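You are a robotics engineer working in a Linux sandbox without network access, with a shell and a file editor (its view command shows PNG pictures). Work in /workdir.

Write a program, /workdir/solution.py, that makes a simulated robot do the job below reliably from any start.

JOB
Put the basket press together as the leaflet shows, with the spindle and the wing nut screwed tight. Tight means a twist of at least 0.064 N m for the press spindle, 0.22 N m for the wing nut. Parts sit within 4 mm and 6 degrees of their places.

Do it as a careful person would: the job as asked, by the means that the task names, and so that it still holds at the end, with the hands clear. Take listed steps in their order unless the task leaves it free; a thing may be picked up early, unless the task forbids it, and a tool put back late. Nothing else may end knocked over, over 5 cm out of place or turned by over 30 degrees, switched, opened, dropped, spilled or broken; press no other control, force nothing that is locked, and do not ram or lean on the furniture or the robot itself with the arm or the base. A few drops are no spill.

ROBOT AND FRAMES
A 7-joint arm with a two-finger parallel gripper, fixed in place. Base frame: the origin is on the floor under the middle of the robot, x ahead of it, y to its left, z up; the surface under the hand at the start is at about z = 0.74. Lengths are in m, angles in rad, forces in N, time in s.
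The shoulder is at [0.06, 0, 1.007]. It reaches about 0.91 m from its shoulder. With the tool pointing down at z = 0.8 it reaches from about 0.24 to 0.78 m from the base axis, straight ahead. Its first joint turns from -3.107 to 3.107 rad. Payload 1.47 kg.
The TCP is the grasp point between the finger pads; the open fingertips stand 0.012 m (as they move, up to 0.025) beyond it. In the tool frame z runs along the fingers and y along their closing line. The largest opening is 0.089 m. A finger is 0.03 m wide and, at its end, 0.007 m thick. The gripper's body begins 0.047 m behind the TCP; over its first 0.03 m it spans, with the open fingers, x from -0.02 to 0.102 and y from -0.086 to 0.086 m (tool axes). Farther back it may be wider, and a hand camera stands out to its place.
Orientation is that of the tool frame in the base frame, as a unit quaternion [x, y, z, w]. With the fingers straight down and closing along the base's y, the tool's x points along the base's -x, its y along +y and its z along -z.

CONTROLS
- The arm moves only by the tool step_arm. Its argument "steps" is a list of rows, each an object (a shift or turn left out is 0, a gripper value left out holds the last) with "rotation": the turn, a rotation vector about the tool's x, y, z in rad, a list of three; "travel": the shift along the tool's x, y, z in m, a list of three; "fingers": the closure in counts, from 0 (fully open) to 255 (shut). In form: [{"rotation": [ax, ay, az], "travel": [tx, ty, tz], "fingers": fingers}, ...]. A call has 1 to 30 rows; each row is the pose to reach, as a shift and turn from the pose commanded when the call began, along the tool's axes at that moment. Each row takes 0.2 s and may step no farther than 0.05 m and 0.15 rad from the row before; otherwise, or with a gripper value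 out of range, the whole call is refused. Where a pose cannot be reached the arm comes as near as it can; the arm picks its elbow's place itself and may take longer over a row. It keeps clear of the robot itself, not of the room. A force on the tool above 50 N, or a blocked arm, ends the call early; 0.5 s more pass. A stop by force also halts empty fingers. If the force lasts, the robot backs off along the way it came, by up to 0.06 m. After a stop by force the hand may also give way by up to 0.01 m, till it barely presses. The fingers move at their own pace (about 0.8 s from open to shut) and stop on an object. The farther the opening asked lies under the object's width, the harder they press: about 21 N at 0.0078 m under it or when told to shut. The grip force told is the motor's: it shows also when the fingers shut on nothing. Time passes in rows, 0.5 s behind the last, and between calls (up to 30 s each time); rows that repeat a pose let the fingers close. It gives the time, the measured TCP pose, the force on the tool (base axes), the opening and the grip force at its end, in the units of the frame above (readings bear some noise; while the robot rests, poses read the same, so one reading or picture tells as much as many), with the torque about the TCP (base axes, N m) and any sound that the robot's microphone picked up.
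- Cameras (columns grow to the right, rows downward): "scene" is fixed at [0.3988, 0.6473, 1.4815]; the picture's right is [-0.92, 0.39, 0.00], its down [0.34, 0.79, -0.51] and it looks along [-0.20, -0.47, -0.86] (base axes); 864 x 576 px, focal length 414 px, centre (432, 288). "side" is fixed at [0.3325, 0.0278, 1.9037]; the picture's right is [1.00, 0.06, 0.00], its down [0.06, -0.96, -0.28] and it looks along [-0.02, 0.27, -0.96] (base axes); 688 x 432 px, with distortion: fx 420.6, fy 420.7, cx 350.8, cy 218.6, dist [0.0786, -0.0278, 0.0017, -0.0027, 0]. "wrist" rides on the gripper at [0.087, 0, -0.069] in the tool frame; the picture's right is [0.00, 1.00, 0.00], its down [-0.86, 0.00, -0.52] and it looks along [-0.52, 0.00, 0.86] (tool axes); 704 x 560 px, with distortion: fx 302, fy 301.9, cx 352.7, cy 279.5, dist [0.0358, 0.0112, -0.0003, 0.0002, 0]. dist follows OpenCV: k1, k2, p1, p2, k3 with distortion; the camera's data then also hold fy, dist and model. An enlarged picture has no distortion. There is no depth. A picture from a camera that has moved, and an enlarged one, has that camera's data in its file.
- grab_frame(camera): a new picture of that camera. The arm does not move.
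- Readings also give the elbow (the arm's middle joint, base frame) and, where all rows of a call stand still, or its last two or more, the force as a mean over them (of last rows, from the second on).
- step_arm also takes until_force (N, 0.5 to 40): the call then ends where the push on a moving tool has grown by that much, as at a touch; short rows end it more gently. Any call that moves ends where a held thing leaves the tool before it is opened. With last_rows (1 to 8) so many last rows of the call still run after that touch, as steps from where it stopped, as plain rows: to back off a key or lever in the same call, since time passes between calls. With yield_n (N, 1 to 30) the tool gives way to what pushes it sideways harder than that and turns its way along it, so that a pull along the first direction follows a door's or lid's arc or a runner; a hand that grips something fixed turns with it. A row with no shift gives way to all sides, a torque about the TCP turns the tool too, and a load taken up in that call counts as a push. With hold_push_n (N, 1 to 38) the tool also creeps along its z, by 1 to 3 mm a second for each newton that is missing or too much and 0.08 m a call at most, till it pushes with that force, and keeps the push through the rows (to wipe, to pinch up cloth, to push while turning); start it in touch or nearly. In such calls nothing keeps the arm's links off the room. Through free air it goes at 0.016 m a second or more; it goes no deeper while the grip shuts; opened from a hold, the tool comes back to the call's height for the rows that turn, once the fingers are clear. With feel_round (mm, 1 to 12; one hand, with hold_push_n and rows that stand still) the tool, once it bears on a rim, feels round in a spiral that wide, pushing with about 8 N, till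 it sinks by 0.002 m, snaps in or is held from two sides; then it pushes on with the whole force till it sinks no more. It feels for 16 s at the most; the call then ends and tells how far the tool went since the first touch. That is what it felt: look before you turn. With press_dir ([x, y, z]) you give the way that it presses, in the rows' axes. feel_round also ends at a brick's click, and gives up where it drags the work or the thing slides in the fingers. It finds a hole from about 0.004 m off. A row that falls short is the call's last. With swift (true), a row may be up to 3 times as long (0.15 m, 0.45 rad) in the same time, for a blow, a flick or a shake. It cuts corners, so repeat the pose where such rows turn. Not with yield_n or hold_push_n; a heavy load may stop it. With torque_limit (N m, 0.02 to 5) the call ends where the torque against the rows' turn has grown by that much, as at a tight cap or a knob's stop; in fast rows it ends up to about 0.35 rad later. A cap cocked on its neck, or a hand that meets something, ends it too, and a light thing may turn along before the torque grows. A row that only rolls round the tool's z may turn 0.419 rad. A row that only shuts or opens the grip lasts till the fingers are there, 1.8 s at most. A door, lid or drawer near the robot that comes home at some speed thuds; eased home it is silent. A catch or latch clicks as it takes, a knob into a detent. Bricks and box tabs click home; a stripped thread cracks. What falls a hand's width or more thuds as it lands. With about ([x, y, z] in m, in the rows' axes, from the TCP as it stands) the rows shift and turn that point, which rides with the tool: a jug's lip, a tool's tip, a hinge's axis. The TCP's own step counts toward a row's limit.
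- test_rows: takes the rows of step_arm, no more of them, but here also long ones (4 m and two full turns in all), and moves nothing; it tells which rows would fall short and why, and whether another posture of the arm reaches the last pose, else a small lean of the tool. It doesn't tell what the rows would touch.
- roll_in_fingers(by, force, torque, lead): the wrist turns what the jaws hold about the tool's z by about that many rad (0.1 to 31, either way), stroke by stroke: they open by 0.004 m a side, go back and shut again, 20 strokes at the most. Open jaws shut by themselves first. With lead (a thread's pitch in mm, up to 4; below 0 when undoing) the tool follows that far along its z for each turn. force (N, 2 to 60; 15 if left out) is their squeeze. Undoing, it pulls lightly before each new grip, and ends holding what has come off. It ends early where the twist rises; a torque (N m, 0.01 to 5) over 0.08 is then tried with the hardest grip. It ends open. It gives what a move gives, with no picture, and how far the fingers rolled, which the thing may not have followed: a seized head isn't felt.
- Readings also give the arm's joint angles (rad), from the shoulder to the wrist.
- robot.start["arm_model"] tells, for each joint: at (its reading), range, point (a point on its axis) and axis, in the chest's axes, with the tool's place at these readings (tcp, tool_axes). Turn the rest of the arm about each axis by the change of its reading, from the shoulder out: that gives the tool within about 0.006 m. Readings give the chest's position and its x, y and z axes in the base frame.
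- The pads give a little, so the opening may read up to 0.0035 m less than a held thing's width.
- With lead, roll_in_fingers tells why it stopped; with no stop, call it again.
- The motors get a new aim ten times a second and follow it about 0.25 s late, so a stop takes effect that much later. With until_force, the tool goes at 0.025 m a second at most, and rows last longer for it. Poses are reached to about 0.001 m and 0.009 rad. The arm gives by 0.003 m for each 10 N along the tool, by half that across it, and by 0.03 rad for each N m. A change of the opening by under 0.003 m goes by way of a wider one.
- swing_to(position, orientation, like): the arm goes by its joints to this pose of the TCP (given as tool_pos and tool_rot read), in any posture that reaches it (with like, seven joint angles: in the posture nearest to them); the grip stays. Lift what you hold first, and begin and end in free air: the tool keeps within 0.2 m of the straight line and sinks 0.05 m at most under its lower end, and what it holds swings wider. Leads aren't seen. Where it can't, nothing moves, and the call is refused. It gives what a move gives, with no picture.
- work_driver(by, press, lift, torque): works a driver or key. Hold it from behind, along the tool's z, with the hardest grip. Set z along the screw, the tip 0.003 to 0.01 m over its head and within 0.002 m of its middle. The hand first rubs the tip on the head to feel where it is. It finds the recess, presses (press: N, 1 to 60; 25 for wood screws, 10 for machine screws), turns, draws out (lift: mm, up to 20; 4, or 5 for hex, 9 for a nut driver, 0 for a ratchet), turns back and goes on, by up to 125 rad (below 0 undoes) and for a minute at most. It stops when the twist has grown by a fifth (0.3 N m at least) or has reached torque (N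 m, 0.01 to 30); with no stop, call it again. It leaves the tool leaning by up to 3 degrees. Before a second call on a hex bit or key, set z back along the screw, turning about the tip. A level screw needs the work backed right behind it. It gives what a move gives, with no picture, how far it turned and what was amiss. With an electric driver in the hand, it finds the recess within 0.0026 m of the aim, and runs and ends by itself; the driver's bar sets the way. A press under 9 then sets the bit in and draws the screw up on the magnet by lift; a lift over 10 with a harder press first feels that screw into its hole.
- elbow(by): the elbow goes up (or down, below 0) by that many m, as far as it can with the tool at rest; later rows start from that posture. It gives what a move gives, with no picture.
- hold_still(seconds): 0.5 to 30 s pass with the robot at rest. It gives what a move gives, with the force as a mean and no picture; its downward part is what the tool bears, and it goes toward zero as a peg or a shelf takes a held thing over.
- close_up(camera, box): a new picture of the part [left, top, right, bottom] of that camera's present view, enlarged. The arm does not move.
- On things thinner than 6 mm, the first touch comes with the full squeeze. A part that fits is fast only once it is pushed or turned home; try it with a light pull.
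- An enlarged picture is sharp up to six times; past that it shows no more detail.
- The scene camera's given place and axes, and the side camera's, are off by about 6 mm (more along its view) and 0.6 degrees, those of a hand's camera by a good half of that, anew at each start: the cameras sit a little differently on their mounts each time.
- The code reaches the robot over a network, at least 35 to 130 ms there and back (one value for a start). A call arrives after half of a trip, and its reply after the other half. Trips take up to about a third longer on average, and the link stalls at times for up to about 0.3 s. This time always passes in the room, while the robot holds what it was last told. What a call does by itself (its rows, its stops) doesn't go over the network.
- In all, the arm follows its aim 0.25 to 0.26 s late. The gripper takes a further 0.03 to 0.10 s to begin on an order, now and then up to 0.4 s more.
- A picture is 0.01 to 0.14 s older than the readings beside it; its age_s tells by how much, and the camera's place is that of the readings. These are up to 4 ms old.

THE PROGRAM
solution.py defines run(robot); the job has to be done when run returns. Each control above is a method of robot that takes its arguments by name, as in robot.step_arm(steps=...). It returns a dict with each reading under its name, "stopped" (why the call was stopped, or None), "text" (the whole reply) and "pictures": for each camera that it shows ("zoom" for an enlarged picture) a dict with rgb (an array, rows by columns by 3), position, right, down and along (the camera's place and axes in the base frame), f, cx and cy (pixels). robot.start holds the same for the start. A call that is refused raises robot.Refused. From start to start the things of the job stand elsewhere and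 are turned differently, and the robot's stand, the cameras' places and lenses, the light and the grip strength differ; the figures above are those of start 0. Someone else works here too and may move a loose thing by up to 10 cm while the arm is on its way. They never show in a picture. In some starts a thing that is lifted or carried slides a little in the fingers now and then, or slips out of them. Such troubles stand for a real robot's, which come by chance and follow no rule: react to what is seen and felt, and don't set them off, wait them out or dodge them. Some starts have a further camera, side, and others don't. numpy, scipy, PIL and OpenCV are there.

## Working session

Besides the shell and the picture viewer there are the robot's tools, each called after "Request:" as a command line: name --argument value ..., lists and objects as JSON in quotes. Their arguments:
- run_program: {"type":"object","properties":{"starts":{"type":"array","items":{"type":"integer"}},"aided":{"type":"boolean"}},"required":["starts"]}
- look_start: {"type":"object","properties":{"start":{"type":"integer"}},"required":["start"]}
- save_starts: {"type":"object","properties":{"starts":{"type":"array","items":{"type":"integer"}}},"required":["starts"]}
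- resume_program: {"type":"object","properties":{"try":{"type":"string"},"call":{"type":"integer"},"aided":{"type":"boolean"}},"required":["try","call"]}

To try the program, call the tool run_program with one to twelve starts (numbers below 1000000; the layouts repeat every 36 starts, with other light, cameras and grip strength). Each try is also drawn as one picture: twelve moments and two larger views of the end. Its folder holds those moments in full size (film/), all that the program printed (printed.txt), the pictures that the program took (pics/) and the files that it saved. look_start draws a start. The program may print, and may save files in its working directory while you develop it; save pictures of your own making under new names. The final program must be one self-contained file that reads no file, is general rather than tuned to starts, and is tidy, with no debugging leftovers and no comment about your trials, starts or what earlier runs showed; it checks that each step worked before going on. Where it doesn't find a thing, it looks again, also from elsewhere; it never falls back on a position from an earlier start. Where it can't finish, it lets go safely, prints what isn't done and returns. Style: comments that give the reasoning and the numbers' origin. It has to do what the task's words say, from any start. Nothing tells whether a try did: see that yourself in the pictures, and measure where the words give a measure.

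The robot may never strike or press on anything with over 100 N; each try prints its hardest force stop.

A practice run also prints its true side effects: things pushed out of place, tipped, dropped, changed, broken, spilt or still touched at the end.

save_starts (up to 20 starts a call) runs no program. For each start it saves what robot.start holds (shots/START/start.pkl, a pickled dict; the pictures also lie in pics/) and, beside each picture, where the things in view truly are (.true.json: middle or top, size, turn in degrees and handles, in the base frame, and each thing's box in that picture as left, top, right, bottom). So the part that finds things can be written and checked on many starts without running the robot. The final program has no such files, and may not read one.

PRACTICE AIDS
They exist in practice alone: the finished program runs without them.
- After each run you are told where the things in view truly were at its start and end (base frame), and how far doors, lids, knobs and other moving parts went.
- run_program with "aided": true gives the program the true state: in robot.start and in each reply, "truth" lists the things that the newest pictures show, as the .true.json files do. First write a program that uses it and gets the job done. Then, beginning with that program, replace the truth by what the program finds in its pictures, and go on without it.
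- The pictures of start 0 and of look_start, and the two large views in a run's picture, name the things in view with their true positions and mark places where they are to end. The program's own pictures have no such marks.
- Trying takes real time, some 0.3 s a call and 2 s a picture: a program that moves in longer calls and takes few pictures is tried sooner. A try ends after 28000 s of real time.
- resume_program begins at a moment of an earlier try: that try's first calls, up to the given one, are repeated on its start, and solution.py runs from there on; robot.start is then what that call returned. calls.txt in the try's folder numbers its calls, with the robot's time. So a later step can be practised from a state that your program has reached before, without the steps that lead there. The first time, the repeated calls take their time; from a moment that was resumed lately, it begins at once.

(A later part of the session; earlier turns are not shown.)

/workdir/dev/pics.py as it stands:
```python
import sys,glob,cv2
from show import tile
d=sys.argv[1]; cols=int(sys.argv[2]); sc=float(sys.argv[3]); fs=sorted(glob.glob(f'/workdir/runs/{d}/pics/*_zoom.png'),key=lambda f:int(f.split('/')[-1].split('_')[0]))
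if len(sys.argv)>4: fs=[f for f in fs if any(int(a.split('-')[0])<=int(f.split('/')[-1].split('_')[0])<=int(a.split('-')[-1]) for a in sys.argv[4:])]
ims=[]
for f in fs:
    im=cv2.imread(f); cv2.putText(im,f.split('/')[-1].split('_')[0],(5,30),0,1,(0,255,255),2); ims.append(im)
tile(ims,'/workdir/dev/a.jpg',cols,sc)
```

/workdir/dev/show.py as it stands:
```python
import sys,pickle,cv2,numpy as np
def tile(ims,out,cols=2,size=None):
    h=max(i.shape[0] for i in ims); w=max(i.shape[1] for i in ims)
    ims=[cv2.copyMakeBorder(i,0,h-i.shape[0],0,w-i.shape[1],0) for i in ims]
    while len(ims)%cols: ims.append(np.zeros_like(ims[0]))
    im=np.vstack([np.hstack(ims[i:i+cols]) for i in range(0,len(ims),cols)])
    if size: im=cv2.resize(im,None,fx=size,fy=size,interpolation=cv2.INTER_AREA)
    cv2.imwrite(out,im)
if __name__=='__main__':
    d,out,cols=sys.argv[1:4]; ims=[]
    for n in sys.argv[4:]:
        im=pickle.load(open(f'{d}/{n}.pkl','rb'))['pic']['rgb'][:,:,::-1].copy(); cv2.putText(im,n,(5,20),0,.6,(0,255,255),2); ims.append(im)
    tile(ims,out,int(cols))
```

Request:
run_program --starts '[32,3,1,10,28,29,31,34,9,35,2,4]'

```text
start 32: the program ran to its end; ended at 1137 s after 670 calls; force stops 0; side effects: none; picture: runs/018_start32/film.png
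truly, at the start (base frame, m): press pan middle [0.6, 0.409, 0.773], turned 133.0 degrees; oak stave middle [0.219, 0.397, 0.801], turned -51.0 degrees; oak stave middle [0.248, 0.361, 0.801], turned -51.0 degrees; oak stave middle [0.277, 0.325, 0.801], turned -51.0 degrees; oak stave middle [0.305, 0.289, 0.801], turned -51.0 degrees; oak stave middle [0.334, 0.253, 0.801], turned -51.0 degrees; oak stave middle [0.363, 0.217, 0.801], turned -51.0 degrees; oak stave middle [0.269, 0.437, 0.801], turned -51.0 degrees; oak stave middle [0.298, 0.401, 0.801], turned -51.0 degrees; oak stave middle [0.327, 0.365, 0.801], turned -51.0 degrees; oak stave middle [0.355, 0.329, 0.801], turned -51.0 degrees; oak stave middle [0.384, 0.293, 0.801], turned -51.0 degrees; oak stave middle [0.413, 0.257, 0.801], turned -51.0 degrees; press hoop middle [0.238, 0.641, 0.747], turned -57.0 degrees; drain disc middle [0.883, 0.128, 0.752], turned -47.0 degrees; press follower middle [0.742, 0.243, 0.777], turned -109.0 degrees
truly, at the end (base frame, m): press pan middle [0.571, 0.388, 0.773], turned 132.0 degrees; oak stave middle [0.607, 0.336, 0.84], turned -138.0 degrees; oak stave middle [0.552, 0.443, 0.84], turned -168.0 degrees; oak stave middle [0.624, 0.364, 0.84], turned -108.0 degrees; oak stave middle [0.584, 0.441, 0.84], turned 163.0 degrees; oak stave middle [0.626, 0.396, 0.84], turned -78.0 degrees; oak stave middle [0.611, 0.424, 0.84], turned -47.0 degrees; oak stave middle [0.519, 0.341, 0.84], turned -48.0 degrees; oak stave middle [0.504, 0.369, 0.84], turned -78.0 degrees; oak stave middle [0.547, 0.324, 0.84], turned 162.0 degrees; oak stave middle [0.506, 0.401, 0.84], turned -108.0 degrees; oak stave middle [0.578, 0.322, 0.84], turned 12.0 degrees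; oak stave middle [0.523, 0.428, 0.84], turned 42.0 degrees; press hoop middle [0.565, 0.382, 0.886], turned 132.0 degrees; drain disc middle [0.565, 0.383, 0.797], turned -34.0 degrees; press follower middle [0.566, 0.382, 0.846], turned -37.0 degrees
the wing nut: the wing nut doesn't sit in the fingers as it was taken
the wing nut: the wing nut doesn't sit in the fingers as it was taken
the wing nut: the wing nut doesn't sit in the fingers as it was taken
the wing nut: the wing nut doesn't sit in the fingers as it was taken
the wing nut: the wing nut doesn't sit in the fingers as it was taken
the wing nut: the wing nut doesn't sit in the fingers as it was taken
The press is put together.

start 3: the program ran to its end; ended at 697 s after 421 calls; force stops 0; side effects: none; picture: runs/018_start3/film.png
truly, at the start (base frame, m): press pan middle [0.607, 0.378, 0.773], turned 132.0 degrees; oak stave middle [0.162, 0.34, 0.801], turned -36.0 degrees; oak stave middle [0.199, 0.313, 0.801], turned -36.0 degrees; oak stave middle [0.236, 0.286, 0.801], turned -36.0 degrees; oak stave middle [0.274, 0.259, 0.801], turned -36.0 degrees; oak stave middle [0.311, 0.232, 0.801], turned -36.0 degrees; oak stave middle [0.348, 0.205, 0.801], turned -36.0 degrees; oak stave middle [0.2, 0.392, 0.801], turned -36.0 degrees; oak stave middle [0.237, 0.365, 0.801], turned -36.0 degrees; oak stave middle [0.274, 0.338, 0.801], turned -36.0 degrees; oak stave middle [0.311, 0.311, 0.801], turned -36.0 degrees; oak stave middle [0.349, 0.284, 0.801], turned -36.0 degrees; oak stave middle [0.386, 0.257, 0.801], turned -36.0 degrees; press hoop middle [0.358, 0.526, 0.747], turned -78.0 degrees; drain disc middle [0.891, 0.045, 0.752], turned 141.0 degrees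; press follower middle [0.739, 0.175, 0.777], turned -53.0 degrees
truly, at the end (base frame, m): press pan middle [0.588, 0.365, 0.773], turned 132.0 degrees; oak stave middle [0.625, 0.312, 0.84], turned -138.0 degrees; oak stave middle [0.641, 0.34, 0.84], turned -108.0 degrees; oak stave middle [0.643, 0.372, 0.84], turned -78.0 degrees; oak stave middle [0.628, 0.401, 0.84], turned -48.0 degrees; oak stave middle [0.602, 0.419, 0.84], turned -18.0 degrees; oak stave middle [0.57, 0.421, 0.84], turned 12.0 degrees; oak stave middle [0.537, 0.32, 0.84], turned 131.0 degrees; oak stave middle [0.563, 0.302, 0.84], turned 161.0 degrees; oak stave middle [0.595, 0.299, 0.84], turned -168.0 degrees; oak stave middle [0.541, 0.407, 0.84], turned 41.0 degrees; oak stave middle [0.523, 0.381, 0.84], turned 72.0 degrees; oak stave middle [0.523, 0.348, 0.84], turned 102.0 degrees; press hoop middle [0.588, 0.359, 0.895], turned 131.0 degrees; drain disc middle [0.58, 0.359, 0.797], turned -178.0 degrees; press follower middle [0.581, 0.362, 0.846], turned 6.0 degrees
the spindle: the spindle doesn't go down
the spindle: the spindle doesn't go down
the spindle: the spindle doesn't go down
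the spindle: the spindle has moved
Stopped: the spindle is nowhere to be seen. Not done: the spindle, tightening the spindle, the lower block, the upper block, the washer, the wing nut, tightening the wing nut, the last look.

start 1: the program ran to its end; ended at 1032 s after 591 calls; force stops 0; side effects: none; picture: runs/018_start1/film.png
truly, at the start (base frame, m): press pan middle [0.515, -0.298, 0.773], turned -80.0 degrees; oak stave middle [0.354, 0.106, 0.801], turned -95.0 degrees; oak stave middle [0.349, 0.06, 0.801], turned -95.0 degrees; oak stave middle [0.345, 0.014, 0.801], turned -95.0 degrees; oak stave middle [0.341, -0.032, 0.801], turned -95.0 degrees; oak stave middle [0.337, -0.077, 0.801], turned -95.0 degrees; oak stave middle [0.332, -0.123, 0.801], turned -95.0 degrees; oak stave middle [0.417, 0.1, 0.801], turned -95.0 degrees; oak stave middle [0.413, 0.054, 0.801], turned -95.0 degrees; oak stave middle [0.409, 0.008, 0.801], turned -95.0 degrees; oak stave middle [0.405, -0.038, 0.801], turned -95.0 degrees; oak stave middle [0.4, -0.083, 0.801], turned -95.0 degrees; oak stave middle [0.396, -0.129, 0.801], turned -95.0 degrees; press hoop middle [0.615, -0.053, 0.747], turned 168.0 degrees; drain disc middle [0.546, -0.684, 0.752], turned -83.0 degrees; press follower middle [0.545, -0.536, 0.777], turned -17.0 degrees
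truly, at the end (base frame, m): press pan middle [0.515, -0.298, 0.773], turned -80.0 degrees; oak stave middle [0.502, -0.355, 0.84], turned 160.0 degrees; oak stave middle [0.534, -0.358, 0.84], turned -170.0 degrees; oak stave middle [0.563, -0.345, 0.84], turned -140.0 degrees; oak stave middle [0.581, -0.319, 0.84], turned -110.0 degrees; oak stave middle [0.585, -0.287, 0.84], turned -80.0 degrees; oak stave middle [0.571, -0.257, 0.84], turned -50.0 degrees; oak stave middle [0.465, -0.276, 0.84], turned 70.0 degrees; oak stave middle [0.462, -0.308, 0.84], turned 99.0 degrees; oak stave middle [0.475, -0.336, 0.84], turned 130.0 degrees; oak stave middle [0.545, -0.239, 0.84], turned -21.0 degrees; oak stave middle [0.512, -0.236, 0.84], turned 10.0 degrees; oak stave middle [0.484, -0.249, 0.84], turned 40.0 degrees; press hoop middle [0.524, -0.297, 0.886], turned 100.0 degrees; drain disc middle [0.522, -0.297, 0.797], turned -73.0 degrees; press follower middle [0.524, -0.298, 0.846], turned -19.0 degrees
the follower: the fingers missed the follower
the follower: the follower has moved
The press is put together.

start 10: the program ran to its end; ended at 1054 s after 606 calls; force stops 0; side effects: none; picture: runs/018_start10/film.png
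truly, at the start (base frame, m): press pan middle [0.366, 0.445, 0.773], turned -45.0 degrees; oak stave middle [-0.016, 0.684, 0.801], turned -61.0 degrees; oak stave middle [0.006, 0.644, 0.801], turned -61.0 degrees; oak stave middle [0.028, 0.604, 0.801], turned -61.0 degrees; oak stave middle [0.05, 0.563, 0.801], turned -61.0 degrees; oak stave middle [0.073, 0.523, 0.801], turned -61.0 degrees; oak stave middle [0.095, 0.483, 0.801], turned -61.0 degrees; oak stave middle [0.04, 0.715, 0.801], turned -61.0 degrees; oak stave middle [0.062, 0.675, 0.801], turned -61.0 degrees; oak stave middle [0.084, 0.634, 0.801], turned -61.0 degrees; oak stave middle [0.106, 0.594, 0.801], turned -61.0 degrees; oak stave middle [0.129, 0.554, 0.801], turned -61.0 degrees; oak stave middle [0.151, 0.514, 0.801], turned -61.0 degrees; press hoop middle [0.279, 0.689, 0.747], turned -23.0 degrees; drain disc middle [0.652, 0.257, 0.752], turned 51.0 degrees; press follower middle [0.554, 0.362, 0.777], turned -38.0 degrees
truly, at the end (base frame, m): press pan middle [0.366, 0.445, 0.773], turned -45.0 degrees; oak stave middle [0.356, 0.39, 0.84], turned 164.0 degrees; oak stave middle [0.388, 0.39, 0.84], turned -165.0 degrees; oak stave middle [0.416, 0.406, 0.84], turned -135.0 degrees; oak stave middle [0.432, 0.434, 0.84], turned -105.0 degrees; oak stave middle [0.432, 0.466, 0.84], turned -76.0 degrees; oak stave middle [0.416, 0.494, 0.84], turned -45.0 degrees; oak stave middle [0.328, 0.407, 0.84], turned -45.0 degrees; oak stave middle [0.312, 0.435, 0.84], turned -76.0 degrees; oak stave middle [0.313, 0.467, 0.84], turned -105.0 degrees; oak stave middle [0.329, 0.494, 0.84], turned -135.0 degrees; oak stave middle [0.356, 0.51, 0.84], turned -165.0 degrees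; oak stave middle [0.388, 0.51, 0.84], turned 165.0 degrees; press hoop middle [0.373, 0.45, 0.886], turned -45.0 degrees; drain disc middle [0.372, 0.45, 0.797], turned 97.0 degrees; press follower middle [0.372, 0.45, 0.846], turned -23.0 degrees
the drain disc: the drain disc has moved
The press is put together.

start 28: the program ran to its end; ended at 1053 s after 599 calls; force stops 0; side effects: none; picture: runs/018_start28/film.png
truly, at the start (base frame, m): press pan middle [0.482, -0.3, 0.773], turned -90.0 degrees; oak stave middle [0.308, 0.08, 0.801], turned -86.0 degrees; oak stave middle [0.311, 0.034, 0.801], turned -86.0 degrees; oak stave middle [0.314, -0.012, 0.801], turned -86.0 degrees; oak stave middle [0.318, -0.058, 0.801], turned -86.0 degrees; oak stave middle [0.321, -0.104, 0.801], turned -86.0 degrees; oak stave middle [0.324, -0.15, 0.801], turned -86.0 degrees; oak stave middle [0.372, 0.084, 0.801], turned -86.0 degrees; oak stave middle [0.375, 0.038, 0.801], turned -86.0 degrees; oak stave middle [0.378, -0.008, 0.801], turned -86.0 degrees; oak stave middle [0.381, -0.054, 0.801], turned -86.0 degrees; oak stave middle [0.385, -0.099, 0.801], turned -86.0 degrees; oak stave middle [0.388, -0.145, 0.801], turned -86.0 degrees; press hoop middle [0.595, -0.062, 0.747], turned -164.0 degrees; drain disc middle [0.539, -0.706, 0.752], turned 90.0 degrees; press follower middle [0.56, -0.551, 0.777], turned 48.0 degrees
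truly, at the end (base frame, m): press pan middle [0.482, -0.3, 0.773], turned -90.0 degrees; oak stave middle [0.552, -0.301, 0.84], turned 90.0 degrees; oak stave middle [0.543, -0.331, 0.84], turned 60.0 degrees; oak stave middle [0.521, -0.354, 0.84], turned 30.0 degrees; oak stave middle [0.49, -0.362, 0.84], turned 0.0 degrees; oak stave middle [0.544, -0.269, 0.84], turned -60.0 degrees; oak stave middle [0.459, -0.354, 0.84], turned -30.0 degrees; oak stave middle [0.49, -0.238, 0.84], turned 180.0 degrees; oak stave middle [0.521, -0.247, 0.84], turned 150.0 degrees; oak stave middle [0.436, -0.331, 0.84], turned -60.0 degrees; oak stave middle [0.428, -0.3, 0.84], turned -90.0 degrees; oak stave middle [0.459, -0.247, 0.84], turned 30.0 degrees; oak stave middle [0.436, -0.27, 0.84], turned 60.0 degrees; press hoop middle [0.491, -0.301, 0.886], turned 89.0 degrees; drain disc middle [0.49, -0.3, 0.797], turned 117.0 degrees; press follower middle [0.49, -0.3, 0.846], turned 76.0 degrees
the follower: stopped in row 7: the held thing left the tool
The press is put together.

start 29: the program ran to its end; ended at 1057 s after 595 calls; force stops 0; side effects: none; picture: runs/018_start29/film.png
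truly, at the start (base frame, m): press pan middle [0.441, 0.112, 0.773], turned 94.0 degrees; oak stave middle [0.477, 0.561, 0.801], turned -106.0 degrees; oak stave middle [0.464, 0.516, 0.801], turned -106.0 degrees; oak stave middle [0.451, 0.472, 0.801], turned -106.0 degrees; oak stave middle [0.438, 0.428, 0.801], turned -106.0 degrees; oak stave middle [0.426, 0.384, 0.801], turned -106.0 degrees; oak stave middle [0.413, 0.34, 0.801], turned -106.0 degrees; oak stave middle [0.538, 0.543, 0.801], turned -106.0 degrees; oak stave middle [0.525, 0.499, 0.801], turned -106.0 degrees; oak stave middle [0.513, 0.454, 0.801], turned -106.0 degrees; oak stave middle [0.5, 0.41, 0.801], turned -106.0 degrees; oak stave middle [0.487, 0.366, 0.801], turned -106.0 degrees; oak stave middle [0.474, 0.322, 0.801], turned -106.0 degrees; press hoop middle [0.704, 0.334, 0.747], turned 75.0 degrees; drain disc middle [0.59, -0.2, 0.752], turned -115.0 degrees; press follower middle [0.66, 0.129, 0.777], turned -47.0 degrees
truly, at the end (base frame, m): press pan middle [0.441, 0.112, 0.773], turned 94.0 degrees; oak stave middle [0.382, 0.077, 0.84], turned 124.0 degrees; oak stave middle [0.405, 0.056, 0.84], turned 154.0 degrees; oak stave middle [0.437, 0.05, 0.84], turned -176.0 degrees; oak stave middle [0.468, 0.06, 0.84], turned -146.0 degrees; oak stave middle [0.489, 0.085, 0.84], turned -116.0 degrees; oak stave middle [0.495, 0.116, 0.84], turned -86.0 degrees; oak stave middle [0.371, 0.108, 0.84], turned -86.0 degrees; oak stave middle [0.377, 0.139, 0.84], turned -116.0 degrees; oak stave middle [0.398, 0.163, 0.84], turned -146.0 degrees; oak stave middle [0.428, 0.174, 0.84], turned -176.0 degrees; oak stave middle [0.46, 0.167, 0.84], turned 154.0 degrees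; oak stave middle [0.484, 0.147, 0.84], turned 124.0 degrees; press hoop middle [0.432, 0.112, 0.886], turned 95.0 degrees; drain disc middle [0.433, 0.111, 0.797], turned -65.0 degrees; press follower middle [0.434, 0.112, 0.846], turned -58.0 degrees
the drain disc: the fingers missed the drain disc
the drain disc: the drain disc has moved
the lower block: stopped in row 7: the held thing left the tool
The press is put together.

start 31: the program ran to its end; ended at 1071 s after 586 calls; force stops 0; side effects: none; picture: runs/018_start31/film.png
truly, at the start (base frame, m): press pan middle [0.63, 0.344, 0.773], turned 145.0 degrees; oak stave middle [0.186, 0.437, 0.801], turned -54.0 degrees; oak stave middle [0.212, 0.399, 0.801], turned -54.0 degrees; oak stave middle [0.239, 0.362, 0.801], turned -54.0 degrees; oak stave middle [0.266, 0.325, 0.801], turned -54.0 degrees; oak stave middle [0.293, 0.287, 0.801], turned -54.0 degrees; oak stave middle [0.32, 0.25, 0.801], turned -54.0 degrees; oak stave middle [0.238, 0.474, 0.801], turned -54.0 degrees; oak stave middle [0.264, 0.437, 0.801], turned -54.0 degrees; oak stave middle [0.291, 0.399, 0.801], turned -54.0 degrees; oak stave middle [0.318, 0.362, 0.801], turned -54.0 degrees; oak stave middle [0.345, 0.325, 0.801], turned -54.0 degrees; oak stave middle [0.372, 0.288, 0.801], turned -54.0 degrees; press hoop middle [0.478, 0.533, 0.747], turned -107.0 degrees; drain disc middle [0.93, 0.025, 0.752], turned 29.0 degrees; press follower middle [0.809, 0.195, 0.777], turned 33.0 degrees
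truly, at the end (base frame, m): press pan middle [0.609, 0.33, 0.773], turned 142.0 degrees; oak stave middle [0.596, 0.263, 0.84], turned 173.0 degrees; oak stave middle [0.581, 0.382, 0.84], turned -157.0 degrees; oak stave middle [0.613, 0.385, 0.84], turned 172.0 degrees; oak stave middle [0.665, 0.316, 0.84], turned -98.0 degrees; oak stave middle [0.642, 0.373, 0.84], turned 142.0 degrees; oak stave middle [0.661, 0.348, 0.84], turned -68.0 degrees; oak stave middle [0.547, 0.301, 0.84], turned -68.0 degrees; oak stave middle [0.567, 0.275, 0.84], turned 142.0 degrees; oak stave middle [0.543, 0.333, 0.84], turned -98.0 degrees; oak stave middle [0.555, 0.362, 0.84], turned -128.0 degrees; oak stave middle [0.628, 0.267, 0.84], turned -158.0 degrees; oak stave middle [0.653, 0.287, 0.84], turned -127.0 degrees; press hoop middle [0.603, 0.325, 0.886], turned 142.0 degrees; drain disc middle [0.605, 0.325, 0.797], turned 63.0 degrees; press follower middle [0.605, 0.325, 0.846], turned 41.0 degrees
The press is put together.

start 34: the program ran to its end; ended at 1055 s after 581 calls; force stops 0; side effects: none; picture: runs/018_start34/film.png
truly, at the start (base frame, m): press pan middle [0.62, 0.267, 0.773], turned -38.0 degrees; oak stave middle [0.2, 0.439, 0.801], turned -47.0 degrees; oak stave middle [0.231, 0.405, 0.801], turned -47.0 degrees; oak stave middle [0.262, 0.372, 0.801], turned -47.0 degrees; oak stave middle [0.294, 0.338, 0.801], turned -47.0 degrees; oak stave middle [0.325, 0.304, 0.801], turned -47.0 degrees; oak stave middle [0.356, 0.271, 0.801], turned -47.0 degrees; oak stave middle [0.247, 0.483, 0.801], turned -47.0 degrees; oak stave middle [0.278, 0.449, 0.801], turned -47.0 degrees; oak stave middle [0.309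, 0.415, 0.801], turned -47.0 degrees; oak stave middle [0.341, 0.382, 0.801], turned -47.0 degrees; oak stave middle [0.372, 0.348, 0.801], turned -47.0 degrees; oak stave middle [0.403, 0.314, 0.801], turned -47.0 degrees; press hoop middle [0.444, 0.551, 0.747], turned -8.0 degrees; drain disc middle [0.912, 0.006, 0.752], turned -129.0 degrees; press follower middle [0.809, 0.15, 0.777], turned -100.0 degrees
truly, at the end (base frame, m): press pan middle [0.62, 0.267, 0.773], turned -38.0 degrees; oak stave middle [0.601, 0.331, 0.84], turned -158.0 degrees; oak stave middle [0.674, 0.236, 0.84], turned -128.0 degrees; oak stave middle [0.633, 0.334, 0.84], turned 172.0 degrees; oak stave middle [0.686, 0.265, 0.84], turned -98.0 degrees; oak stave middle [0.663, 0.323, 0.84], turned 142.0 degrees; oak stave middle [0.682, 0.297, 0.84], turned 112.0 degrees; oak stave middle [0.567, 0.25, 0.84], turned 112.0 degrees; oak stave middle [0.587, 0.224, 0.84], turned 142.0 degrees; oak stave middle [0.563, 0.282, 0.84], turned -98.0 degrees; oak stave middle [0.616, 0.212, 0.84], turned 172.0 degrees; oak stave middle [0.576, 0.311, 0.84], turned 52.0 degrees; oak stave middle [0.648, 0.216, 0.84], turned 22.0 degrees; press hoop middle [0.624, 0.274, 0.886], turned -38.0 degrees; drain disc middle [0.625, 0.273, 0.797], turned -108.0 degrees; press follower middle [0.625, 0.273, 0.846], turned -92.0 degrees
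The press is put together.

start 9: the program ran to its end; ended at 235 s after 180 calls; force stops 0; side effects: none; picture: runs/018_start9/film.png
truly, at the start (base frame, m): press pan middle [0.598, 0.193, 0.773], turned -47.0 degrees; oak stave middle [0.225, 0.403, 0.801], turned -63.0 degrees; oak stave middle [0.246, 0.361, 0.801], turned -63.0 degrees; oak stave middle [0.266, 0.32, 0.801], turned -63.0 degrees; oak stave middle [0.287, 0.279, 0.801], turned -63.0 degrees; oak stave middle [0.308, 0.238, 0.801], turned -63.0 degrees; oak stave middle [0.328, 0.197, 0.801], turned -63.0 degrees; oak stave middle [0.282, 0.431, 0.801], turned -63.0 degrees; oak stave middle [0.303, 0.39, 0.801], turned -63.0 degrees; oak stave middle [0.324, 0.349, 0.801], turned -63.0 degrees; oak stave middle [0.344, 0.308, 0.801], turned -63.0 degrees; oak stave middle [0.365, 0.267, 0.801], turned -63.0 degrees; oak stave middle [0.385, 0.226, 0.801], turned -63.0 degrees; press hoop middle [0.521, 0.468, 0.747], turned 134.0 degrees; drain disc middle [0.928, 0.032, 0.752], turned -58.0 degrees; press follower middle [0.763, -0.01, 0.777], turned -59.0 degrees
truly, at the end (base frame, m): press pan middle [0.598, 0.193, 0.773], turned -47.0 degrees; oak stave middle [0.225, 0.403, 0.801], turned -63.0 degrees; oak stave middle [0.246, 0.362, 0.801], turned -63.0 degrees; oak stave middle [0.267, 0.321, 0.801], turned -63.0 degrees; oak stave middle [0.287, 0.28, 0.801], turned -63.0 degrees; oak stave middle [0.308, 0.239, 0.801], turned -63.0 degrees; oak stave middle [0.328, 0.197, 0.801], turned -63.0 degrees; oak stave middle [0.282, 0.432, 0.801], turned -63.0 degrees; oak stave middle [0.303, 0.391, 0.801], turned -63.0 degrees; oak stave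 middle [0.324, 0.349, 0.801], turned -63.0 degrees; oak stave middle [0.345, 0.308, 0.801], turned -63.0 degrees; oak stave middle [0.365, 0.267, 0.801], turned -63.0 degrees; oak stave middle [0.386, 0.226, 0.801], turned -63.0 degrees; press hoop middle [0.521, 0.468, 0.747], turned 134.0 degrees; drain disc middle [0.604, 0.198, 0.797], turned -32.0 degrees; press follower middle [0.763, -0.01, 0.777], turned -59.0 degrees
the drain disc: stopped in row 8: the held thing left the tool
stave 1: the arm fell short
stave 1: the arm fell short
stave 1: the arm fell short
stave 1: the arm fell short
stave 1: the arm fell short
stave 1: the arm fell short
stave 1: the arm fell short
stave 1: the arm fell short
stave 1: the arm fell short
stave 1: the arm fell short
stave 1: the arm fell short
Stopped: too many mishaps with stave 1. Not done: stave 1, stave 2, stave 3, stave 4, stave 5, stave 6, stave 7, stave 8, stave 9, stave 10, stave 11, stave 12, the hoop, the follower, the spindle, tightening the spindle, the lower block, the upper block, the washer, the wing nut, tightening the wing nut, the last look.

start 35: the program ran to its end; ended at 546 s after 329 calls; force stops 0; side effects: none; picture: runs/018_start35/film.png
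truly, at the start (base frame, m): press pan middle [0.519, -0.231, 0.773], turned -93.0 degrees; oak stave middle [0.311, 0.166, 0.801], turned -91.0 degrees; oak stave middle [0.31, 0.12, 0.801], turned -91.0 degrees; oak stave middle [0.309, 0.074, 0.801], turned -91.0 degrees; oak stave middle [0.308, 0.028, 0.801], turned -91.0 degrees; oak stave middle [0.307, -0.018, 0.801], turned -91.0 degrees; oak stave middle [0.306, -0.064, 0.801], turned -91.0 degrees; oak stave middle [0.375, 0.165, 0.801], turned -91.0 degrees; oak stave middle [0.374, 0.119, 0.801], turned -91.0 degrees; oak stave middle [0.373, 0.073, 0.801], turned -91.0 degrees; oak stave middle [0.372, 0.027, 0.801], turned -91.0 degrees; oak stave middle [0.371, -0.019, 0.801], turned -91.0 degrees; oak stave middle [0.37, -0.065, 0.801], turned -91.0 degrees; press hoop middle [0.623, 0.009, 0.747], turned 65.0 degrees; drain disc middle [0.557, -0.609, 0.752], turned 133.0 degrees; press follower middle [0.525, -0.453, 0.777], turned -6.0 degrees
truly, at the end (base frame, m): press pan middle [0.519, -0.231, 0.773], turned -93.0 degrees; oak stave middle [0.524, -0.295, 0.84], turned 177.0 degrees; oak stave middle [0.582, -0.203, 0.84], turned 117.0 degrees; oak stave middle [0.555, -0.287, 0.84], turned -153.0 degrees; oak stave middle [0.475, -0.197, 0.84], turned -123.0 degrees; oak stave middle [0.579, -0.265, 0.84], turned 57.0 degrees; oak stave middle [0.589, -0.234, 0.84], turned -93.0 degrees; oak stave middle [0.465, -0.228, 0.84], turned 87.0 degrees; oak stave middle [0.499, -0.176, 0.84], turned -153.0 degrees; oak stave middle [0.472, -0.26, 0.84], turned 117.0 degrees; oak stave middle [0.493, -0.283, 0.84], turned 147.0 degrees; oak stave middle [0.561, -0.18, 0.84], turned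 -33.0 degrees; oak stave middle [0.531, -0.169, 0.84], turned -3.0 degrees; press hoop middle [0.525, -0.235, 0.894], turned -95.0 degrees; drain disc middle [0.529, -0.231, 0.797], turned 145.0 degrees; press follower middle [0.525, -0.453, 0.777], turned -6.0 degrees
stave 2: stopped in row 21: the held thing left the tool
the hoop: stopped in row 4: the held thing left the tool
Stopped: the hoop is nowhere to be seen. Not done: the hoop, the follower, the spindle, tightening the spindle, the lower block, the upper block, the washer, the wing nut, tightening the wing nut, the last look.

start 2: the program ran to its end; ended at 988 s after 550 calls; force stops 0; side effects: none; picture: runs/018_start2/film.png
truly, at the start (base frame, m): press pan middle [0.61, 0.283, 0.773], turned 138.0 degrees; oak stave middle [0.184, 0.384, 0.801], turned -53.0 degrees; oak stave middle [0.211, 0.347, 0.801], turned -53.0 degrees; oak stave middle [0.239, 0.31, 0.801], turned -53.0 degrees; oak stave middle [0.266, 0.273, 0.801], turned -53.0 degrees; oak stave middle [0.293, 0.236, 0.801], turned -53.0 degrees; oak stave middle [0.321, 0.2, 0.801], turned -53.0 degrees; oak stave middle [0.235, 0.422, 0.801], turned -53.0 degrees; oak stave middle [0.262, 0.385, 0.801], turned -53.0 degrees; oak stave middle [0.29, 0.348, 0.801], turned -53.0 degrees; oak stave middle [0.317, 0.312, 0.801], turned -53.0 degrees; oak stave middle [0.345, 0.275, 0.801], turned -53.0 degrees; oak stave middle [0.372, 0.238, 0.801], turned -53.0 degrees; press hoop middle [0.436, 0.538, 0.747], turned 150.0 degrees; drain disc middle [0.71, -0.086, 0.752], turned -137.0 degrees; press follower middle [0.779, 0.094, 0.777], turned -26.0 degrees
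truly, at the end (base frame, m): press pan middle [0.61, 0.283, 0.773], turned 138.0 degrees; oak stave middle [0.559, 0.319, 0.84], turned -132.0 degrees; oak stave middle [0.651, 0.235, 0.84], turned -133.0 degrees; oak stave middle [0.618, 0.338, 0.84], turned 167.0 degrees; oak stave middle [0.665, 0.264, 0.84], turned -103.0 degrees; oak stave middle [0.647, 0.323, 0.84], turned 138.0 degrees; oak stave middle [0.664, 0.295, 0.84], turned -73.0 degrees; oak stave middle [0.545, 0.258, 0.84], turned -73.0 degrees; oak stave middle [0.563, 0.231, 0.84], turned 138.0 degrees; oak stave middle [0.545, 0.291, 0.84], turned -103.0 degrees; oak stave middle [0.591, 0.217, 0.84], turned 168.0 degrees; oak stave middle [0.624, 0.218, 0.84], turned -163.0 degrees; oak stave middle [0.586, 0.336, 0.84], turned 18.0 degrees; press hoop middle [0.604, 0.277, 0.886], turned 138.0 degrees; drain disc middle [0.605, 0.277, 0.797], turned -89.0 degrees; press follower middle [0.606, 0.277, 0.846], turned 6.0 degrees
The press is put together.

start 4: the program ran to its end; ended at 1021 s after 579 calls; force stops 0; side effects: none; picture: runs/018_start4/film.png
truly, at the start (base frame, m): press pan middle [0.561, 0.265, 0.773], turned -38.0 degrees; oak stave middle [0.094, 0.425, 0.801], turned -42.0 degrees; oak stave middle [0.128, 0.395, 0.801], turned -42.0 degrees; oak stave middle [0.163, 0.364, 0.801], turned -42.0 degrees; oak stave middle [0.197, 0.334, 0.801], turned -42.0 degrees; oak stave middle [0.232, 0.303, 0.801], turned -42.0 degrees; oak stave middle [0.266, 0.272, 0.801], turned -42.0 degrees; oak stave middle [0.137, 0.473, 0.801], turned -42.0 degrees; oak stave middle [0.171, 0.443, 0.801], turned -42.0 degrees; oak stave middle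 [0.205, 0.412, 0.801], turned -42.0 degrees; oak stave middle [0.24, 0.381, 0.801], turned -42.0 degrees; oak stave middle [0.274, 0.351, 0.801], turned -42.0 degrees; oak stave middle [0.308, 0.32, 0.801], turned -42.0 degrees; press hoop middle [0.461, 0.512, 0.747], turned 65.0 degrees; drain disc middle [0.92, -0.019, 0.752], turned -87.0 degrees; press follower middle [0.746, 0.138, 0.777], turned -123.0 degrees
truly, at the end (base frame, m): press pan middle [0.561, 0.265, 0.773], turned -38.0 degrees; oak stave middle [0.558, 0.21, 0.84], turned 172.0 degrees; oak stave middle [0.615, 0.234, 0.84], turned -128.0 degrees; oak stave middle [0.574, 0.333, 0.84], turned 172.0 degrees; oak stave middle [0.627, 0.263, 0.84], turned -98.0 degrees; oak stave middle [0.604, 0.321, 0.84], turned 142.0 degrees; oak stave middle [0.623, 0.295, 0.84], turned -68.0 degrees; oak stave middle [0.508, 0.248, 0.84], turned -68.0 degrees; oak stave middle [0.528, 0.223, 0.84], turned 142.0 degrees; oak stave middle [0.505, 0.28, 0.84], turned -98.0 degrees; oak stave middle [0.517, 0.31, 0.84], turned -128.0 degrees; oak stave middle [0.589, 0.214, 0.84], turned -158.0 degrees; oak stave middle [0.542, 0.329, 0.84], turned 22.0 degrees; press hoop middle [0.565, 0.272, 0.886], turned -38.0 degrees; drain disc middle [0.566, 0.272, 0.797], turned -65.0 degrees; press follower middle [0.566, 0.272, 0.846], turned -85.0 degrees
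The press is put together.
```

```bash
cd /workdir; grep -a -n -A200 "step the hoop" runs/018_start3/log.txt | cut -c1-210 | head -120
```

```text
137:[274 472] == step the hoop q [ 1.2  0.5 -0.7  1.6  0.3  1.2  1.2]
138-[274 472] take hoop [0.359 0.526 0.74 ] pick [0.672 1.14  0.767 0.641 0.    0.    0.   ] place [ 0.651  0.472  0.906 -1.316  0.     0.    -0.   ] pan
139-[277 479] track hoop 0.77 [-0.722  0.605] 0.00
140-[282 486] gripped 14.00 [-0.017 -0.059  0.125] [-1.1, 0.2, 0.1] 27.60
141-[283 487] way 0.96
142-[285 492] in hand hoop 0.63 [ 0.4 -0.2 10.6] [ 0.  -9.5 -0.1] 14.00
143-[285 492] track pan 0.67 [ 0.172 -0.148] -0.00
144-[285 492] way 0.97
145-[287 494] in hand hoop 0.75 [-0.077 -0.094  0.282] [ 0.038 -1.143 -0.081] 14.00
146-[287 494] track pan 0.70 [0.076 0.048] 0.00
147-[292 500] lowered False -0.17 [-1.25   0.958] [0.1, 0.1, 1.3]
148-[295 503] track pan 0.74 [ 0.1   -0.083] -0.00
149-[295 503] measure hoop 0.72 [-0.141 -0.17  -0.667] [ 0.908  0.874 -0.064]
150-[295 503] == step the follower q [ 1.   0.7 -0.7  1.2  0.3  1.3  1.2]
151-[295 503] take follower [0.74  0.175 0.74 ] pick [ 0.702  0.252  0.818 -0.513  0.     0.     0.   ] place [ 0.635  0.604  0.887  0.119  0.     0.    -0.   ] pan
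152-[298 506] track follower 0.81 [-0.118  0.287] 0.00
153-[303 513] gripped 41.40 [0.018 0.739 1.057] [0.1, -0.8, 2.0] 27.70
154-[304 514] way 1.03
155-[306 518] in hand follower 0.76 [-0.041  0.358  0.144] [ 0.061 -0.088  0.001] 41.40
156-[306 518] track pan 0.52 [ 0.112 -1.31 ] 0.02
157-[309 526] lowered False -0.09 [ 0.27  -0.789] [0.0, 1.0, 1.0]
158-[312 528] track pan 0.51 [0.039 1.48 ] -0.02
159-[312 528] measure follower 0.83 [ 0.596 -2.481  0.211] [0.053 0.001 0.001]
160-[312 528] == step the spindle q [ 0.9  0.6 -0.4  1.3  0.2  1.2 -0.3]
161-[312 528] take spindle [ 0.646 -0.082  0.744] pick [ 0.592 -0.139  0.909 -0.109  0.     0.    -0.   ] place [ 0.635  0.604  0.945  0.121  0.     0.    -0.   ] pan
162-[315 533] track stand 0.70 [-0.126  0.197] 0.00
163-[320 541] gripped 16.20 [-0.24   0.558  0.947] [0.0, 0.3, -0.3] 27.90
164-[321 543] way 1.10
165-[323 547] in hand spindle 0.69 [ 0.4  0.3 15.1] [-0.4 -4.7  0. ] 16.20
166-[323 547] track pan 0.44 [ 1.748 -2.07 ] -0.04
167-[323 547] way 1.14
168-[325 549] way 1.14
169-[327 552] way 1.14
170-[329 556] found pan [0.583 0.36  0.74 ]
171-[329 556] way 1.14
172-[331 559] in hand spindle 0.62 [ 0.481 -0.002 -3.173] [-0.2 -4.9  0. ] 16.20
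173-[331 559] track pan 0.47 [0.112 0.239] 0.00
174-[331 559] way 1.11
175-[333 561] in hand spindle 0.60 [0.199 0.023 0.33 ] [0.161 0.874 0.013] 16.20
176-[333 561] track pan 0.49 [0.026 0.139] -0.00
177-[338 568] lowered True 88.75 [-0.329  0.891] [-0.2, -0.5, -2.0]
178-[339 570] pushed None 80.26 [-0.414  1.427] [-0.3, 1.6, -0.4]
179-[340 571] pushed None 71.56 [-0.214  1.327] [-0.2, 0.3, 0.3]
180-[341 573] pushed None 69.48 [0.649 1.723] [-1.1, -0.2, 3.8]
181-[342 574] pushed None 67.68 [-0.157  0.897] [-1.1, -1.9, 3.8]
182-[343 574] in hand spindle 0.75 [ 0.086 -0.065 -1.909] [ 0.4 16.1 -0.1] 16.20
183-[343 574] MISHAP the spindle the spindle doesn't go down 16.20 [0.579 0.359 1.026] [-1.1, -1.9, 3.8]
184-[343 574] == mishap q [ 1.   0.5 -0.6  1.4  0.3  1.2 -0.3]
185-[346 576] == step the spindle q [ 1.   0.5 -0.6  1.3  0.3  1.3 -0.3]
186-[346 576] way 1.11
187-[348 580] in hand spindle 0.68 [-0.317 -0.035 -1.727] [-0.3 -5.9  0.2] 16.20
188-[348 580] track pan 0.40 [ 0.012 -0.088] 0.00
189-[348 580] way 1.10
190-[350 584] in hand spindle 0.61 [-0.   0.2 -3.5] [  0.2 -11.3   0.3] 16.20
191-[350 584] track pan 0.41 [-0.133 -0.008] -0.02
192-[350 584] way 1.10
193-[352 586] in hand spindle 0.64 [-0.7 -0.3  5.6] [-0.2 14.7  0.1] 16.20
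194-[352 586] track pan 0.47 [0.422 0.249] 0.01
195-[352 586] way 1.11
196-[354 590] in hand spindle 0.68 [-0.064 -0.041  0.196] [-0.041  0.247 -0.004] 16.20
197-[354 590] track pan 0.43 [-0.581 -0.007] 0.01
198-[359 600] lowered True 45.39 [-0.145 -0.493] [-0.7, 0.3, -2.8]
199-[360 602] pushed None 37.89 [ 0.75  -0.941] [-1.4, -1.5, 6.7]
200-[361 603] pushed None 37.79 [ 0.65  -0.941] [-1.8, -1.7, 6.6]
201-[362 603] in hand spindle 0.60 [-0.058 -0.148  0.187] [-0.51   0.355  0.036] 16.20
202-[362 603] MISHAP the spindle the spindle doesn't go down 16.20 [0.583 0.36  0.994] [-1.8, -1.7, 6.6]
203-[362 603] == mishap q [ 1.1  0.7 -0.8  1.2  0.6  1.4  1.7]
204-[365 605] == step the spindle q [ 1.   0.7 -0.8  1.1  0.5  1.5  1.7]
205-[365 605] way 1.11
206-[367 606] in hand spindle 0.59 [-0.161 -0.147 -0.208] [-0.056  0.102  0.   ] 16.20
207-[367 606] track pan 0.44 [ 1.065 -0.716] 0.02
208-[372 616] lowered True 38.38 [0.217 0.987] [-0.4, -0.9, -3.1]
209-[373 622] !! step_arm ['mean force: [-0.42, -1.02, 3.67]', 'the tool went since the first touch: [0.0007, -0.0013, -0.0134]', 'stopped in row 5: it sank and bears again, or is held from two sides; the comma
210-[373 622] pushed stopped in row 5: it sank and bears again, or is held from two sides; the commanded pose is now the measured one 24.60 [ 3.5 -1.8] [-1.1, -0.3, -0.5]
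211-[374 639] pushed None 22.91 [ 4.7 -1.2] [-2.7, 3.0, 5.7]
212-[375 639] in hand spindle 0.57 [0.087 0.057 0.609] [-0.351  1.059  0.005] 16.20
213-[375 639] MISHAP the spindle the spindle doesn't go down 16.20 [0.585 0.356 0.979] [-2.7, 3.0, 5.7]
214-[375 639] == mishap q [ 1.   0.6 -0.7  1.2  0.5  1.4  1.4]
215-[378 641] == step the spindle q [ 1.   0.6 -0.7  1.2  0.5  1.4  1.4]
216-[378 641] way 1.13
217-[380 645] in hand spindle 0.68 [ 2.1  0.4 20.8] [ 0.7  9.8 -0.4] 16.20
218-[380 645] track stand 0.79 [-0.83   0.495] 0.00
219-[380 645] way 1.01
220-[382 647] in hand spindle 0.65 [-0.057  0.125  0.342] [ 0.084  0.051 -0.028] 16.20
221-[382 647] track stand 0.88 [ 0.248 -0.116] -0.00
222-[387 654] lowered True 1.93 [ 0.566 -1.683] [0.4, -0.5, -1.7]
223-[390 657] track stand 0.64 [-0.411  0.408] -0.00
224-[390 657] measure spindle 0.42 [-0.362 -0.315 -0.353] [ 0.103 -0.128 -0.002]
225-[390 657] NOT SEATED
226-[392 660] track stand 0.43 [-0.069 -0.036] -0.00
227-[392 660] measure spindle -0.04 [ 0.038 -0.018  0.001] [ 0.044 -0.009 -0.002]
228-[392 660] NOT SEATED
229-[394 664] track stand 0.59 [0.059 0.296] 0.00
230-[394 664] measure spindle 0.27 [-0.174 -0.068  0.393] [-0.287 -0.064  0.   ]
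231-[394 664] NOT SEATED
232-[398 670] found spindle [0.379 0.09  0.74 ]
233-[398 670] == step the spindle q [ 0.8 -0.4 -0.5  2.1 -0.3  0.9  0.2]
234-[398 670] take spindle [0.379 0.09  0.74 ] pick [ 0.331  0.275  0.905 -0.013  0.     0.    -0.   ] place [ 0.635  0.602  0.945 -0.123  0.     0.    -0.   ] pan
235-[401 673] track spindle 0.05 [ 3.2 -5.3] 0.00
236-[403 676] found spindle [0.276 0.106 0.74 ]
237-[403 676] MISHAP the spindle the spindle has moved 34.30 [0.397 0.095 1.14 ] [0.2, -0.5, -0.4]
238-[403 676] == mishap q [ 0.7 -0.9 -0.3  2.4 -0.4  1.1  0.3]
239-[406 678] == step the spindle q [ 0.8 -0.8 -0.3  2.3 -0.4  1.2  0.3]
240-[406 678] take spindle [0.276 0.106 0.74 ] pick [0.24  0.457 0.905 0.067 0.    0.    0.   ] place [ 0.635  0.602  0.945 -0.123  0.     0.    -0.   ] pan
241-[409 681] track spindle 0.23 [-1.9 -6.1] 0.00
```

View /workdir/runs/018_start3/film.png

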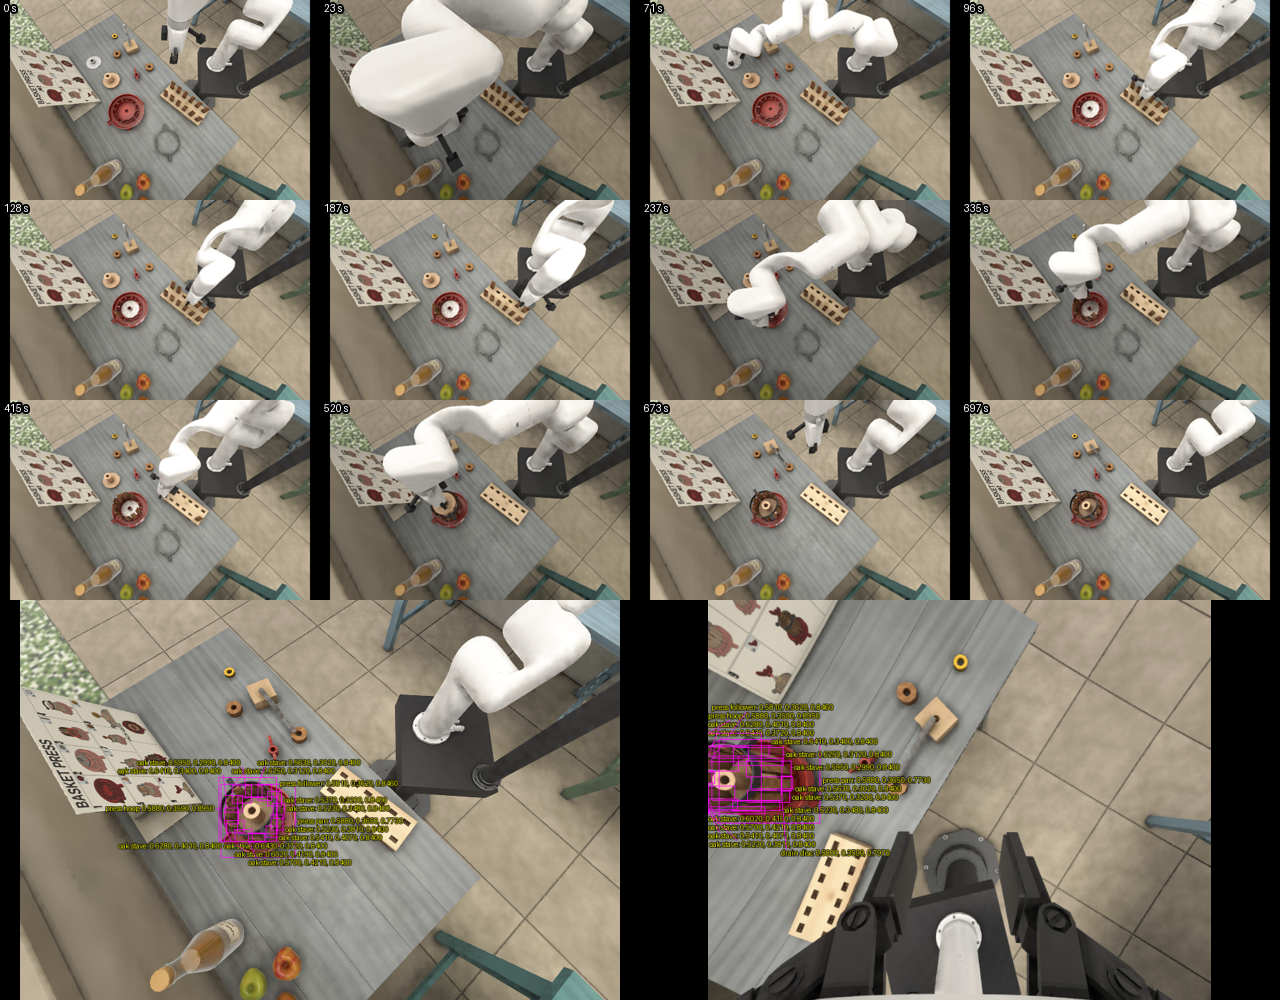

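```bash
cd /workdir; ls runs/018_start3/pics | grep zoom.png | tr '\n' ' ' | tail -c 900; cat dev/io0.py; ls runs/018_start3/state* | tail -22 | tr '\n' ' '
```

```text
ng 126_zoom.png 130_zoom.png 139_zoom.png 148_zoom.png 151_zoom.png 160_zoom.png 169_zoom.png 173_zoom.png 182_zoom.png 189_zoom.png 193_zoom.png 201_zoom.png 210_zoom.png 213_zoom.png 222_zoom.png 231_zoom.png 234_zoom.png 243_zoom.png 252_zoom.png 255_zoom.png 264_zoom.png 272_zoom.png 275_zoom.png 284_zoom.png 293_zoom.png 296_zoom.png 305_zoom.png 314_zoom.png 317_zoom.png 326_zoom.png 328_zoom.png 336_zoom.png 339_zoom.png 347_zoom.png 354_zoom.png 357_zoom.png 365_zoom.png 368_zoom.png 370_zoom.png 372_zoom.png 374_zoom.png 376_zoom.png 386_zoom.png 388_zoom.png 391_zoom.png 393_zoom.png 395_zoom.png 397_zoom.png 405_zoom.png 407_zoom.png 410_zoom.png 419_zoom.png 421_zoom.png 424_zoom.png 426_zoom.png 434_zoom.png 436_zoom.png 438_zoom.png 440_zoom.png 442_zoom.png 446_zoom.png 448_zoom.png 450_zoom.png 454_zoom.png 456_zoom.png 458_zoom.png 460_zoom.png 462_zoom.png 464_zoom.png import glob,json,cv2,numpy as np
def pics(run):
    fs=sorted(glob.glob(f'/workdir/runs/{run}/pics/*_zoom.png'),key=lambda f:int(f.split('/')[-1].split('_')[0])); o=[]
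    for f in fs:
        j=json.load(open(f[:-3]+'json')); j={k:np.array(v) if isinstance(v,list) else v for k,v in j.items()}; j['rgb']=cv2.imread(f)[:,:,::-1].copy(); j['n']=int(f.split('/')[-1].split('_')[0]); o.append(j)
    return o
runs/018_start3/state_308.z runs/018_start3/state_312.z runs/018_start3/state_337.z runs/018_start3/state_343.z runs/018_start3/state_346.z runs/018_start3/state_358.z runs/018_start3/state_362.z runs/018_start3/state_365.z runs/018_start3/state_371.z runs/018_start3/state_375.z runs/018_start3/state_378.z runs/018_start3/state_386.z runs/018_start3/state_398.z runs/018_start3/state_403.z runs/018_start3/state_406.z runs/018_start3/state_41.z runs/018_start3/state_45.z runs/018_start3/state_60.z runs/018_start3/state_64.z runs/018_start3/state_79.z runs/018_start3/state_83.z runs/018_start3/state_98.z 
```

```bash
cd /workdir/dev; python3 pics.py 018_start3 4 0.55 326-393
```

```text
(no output)
```

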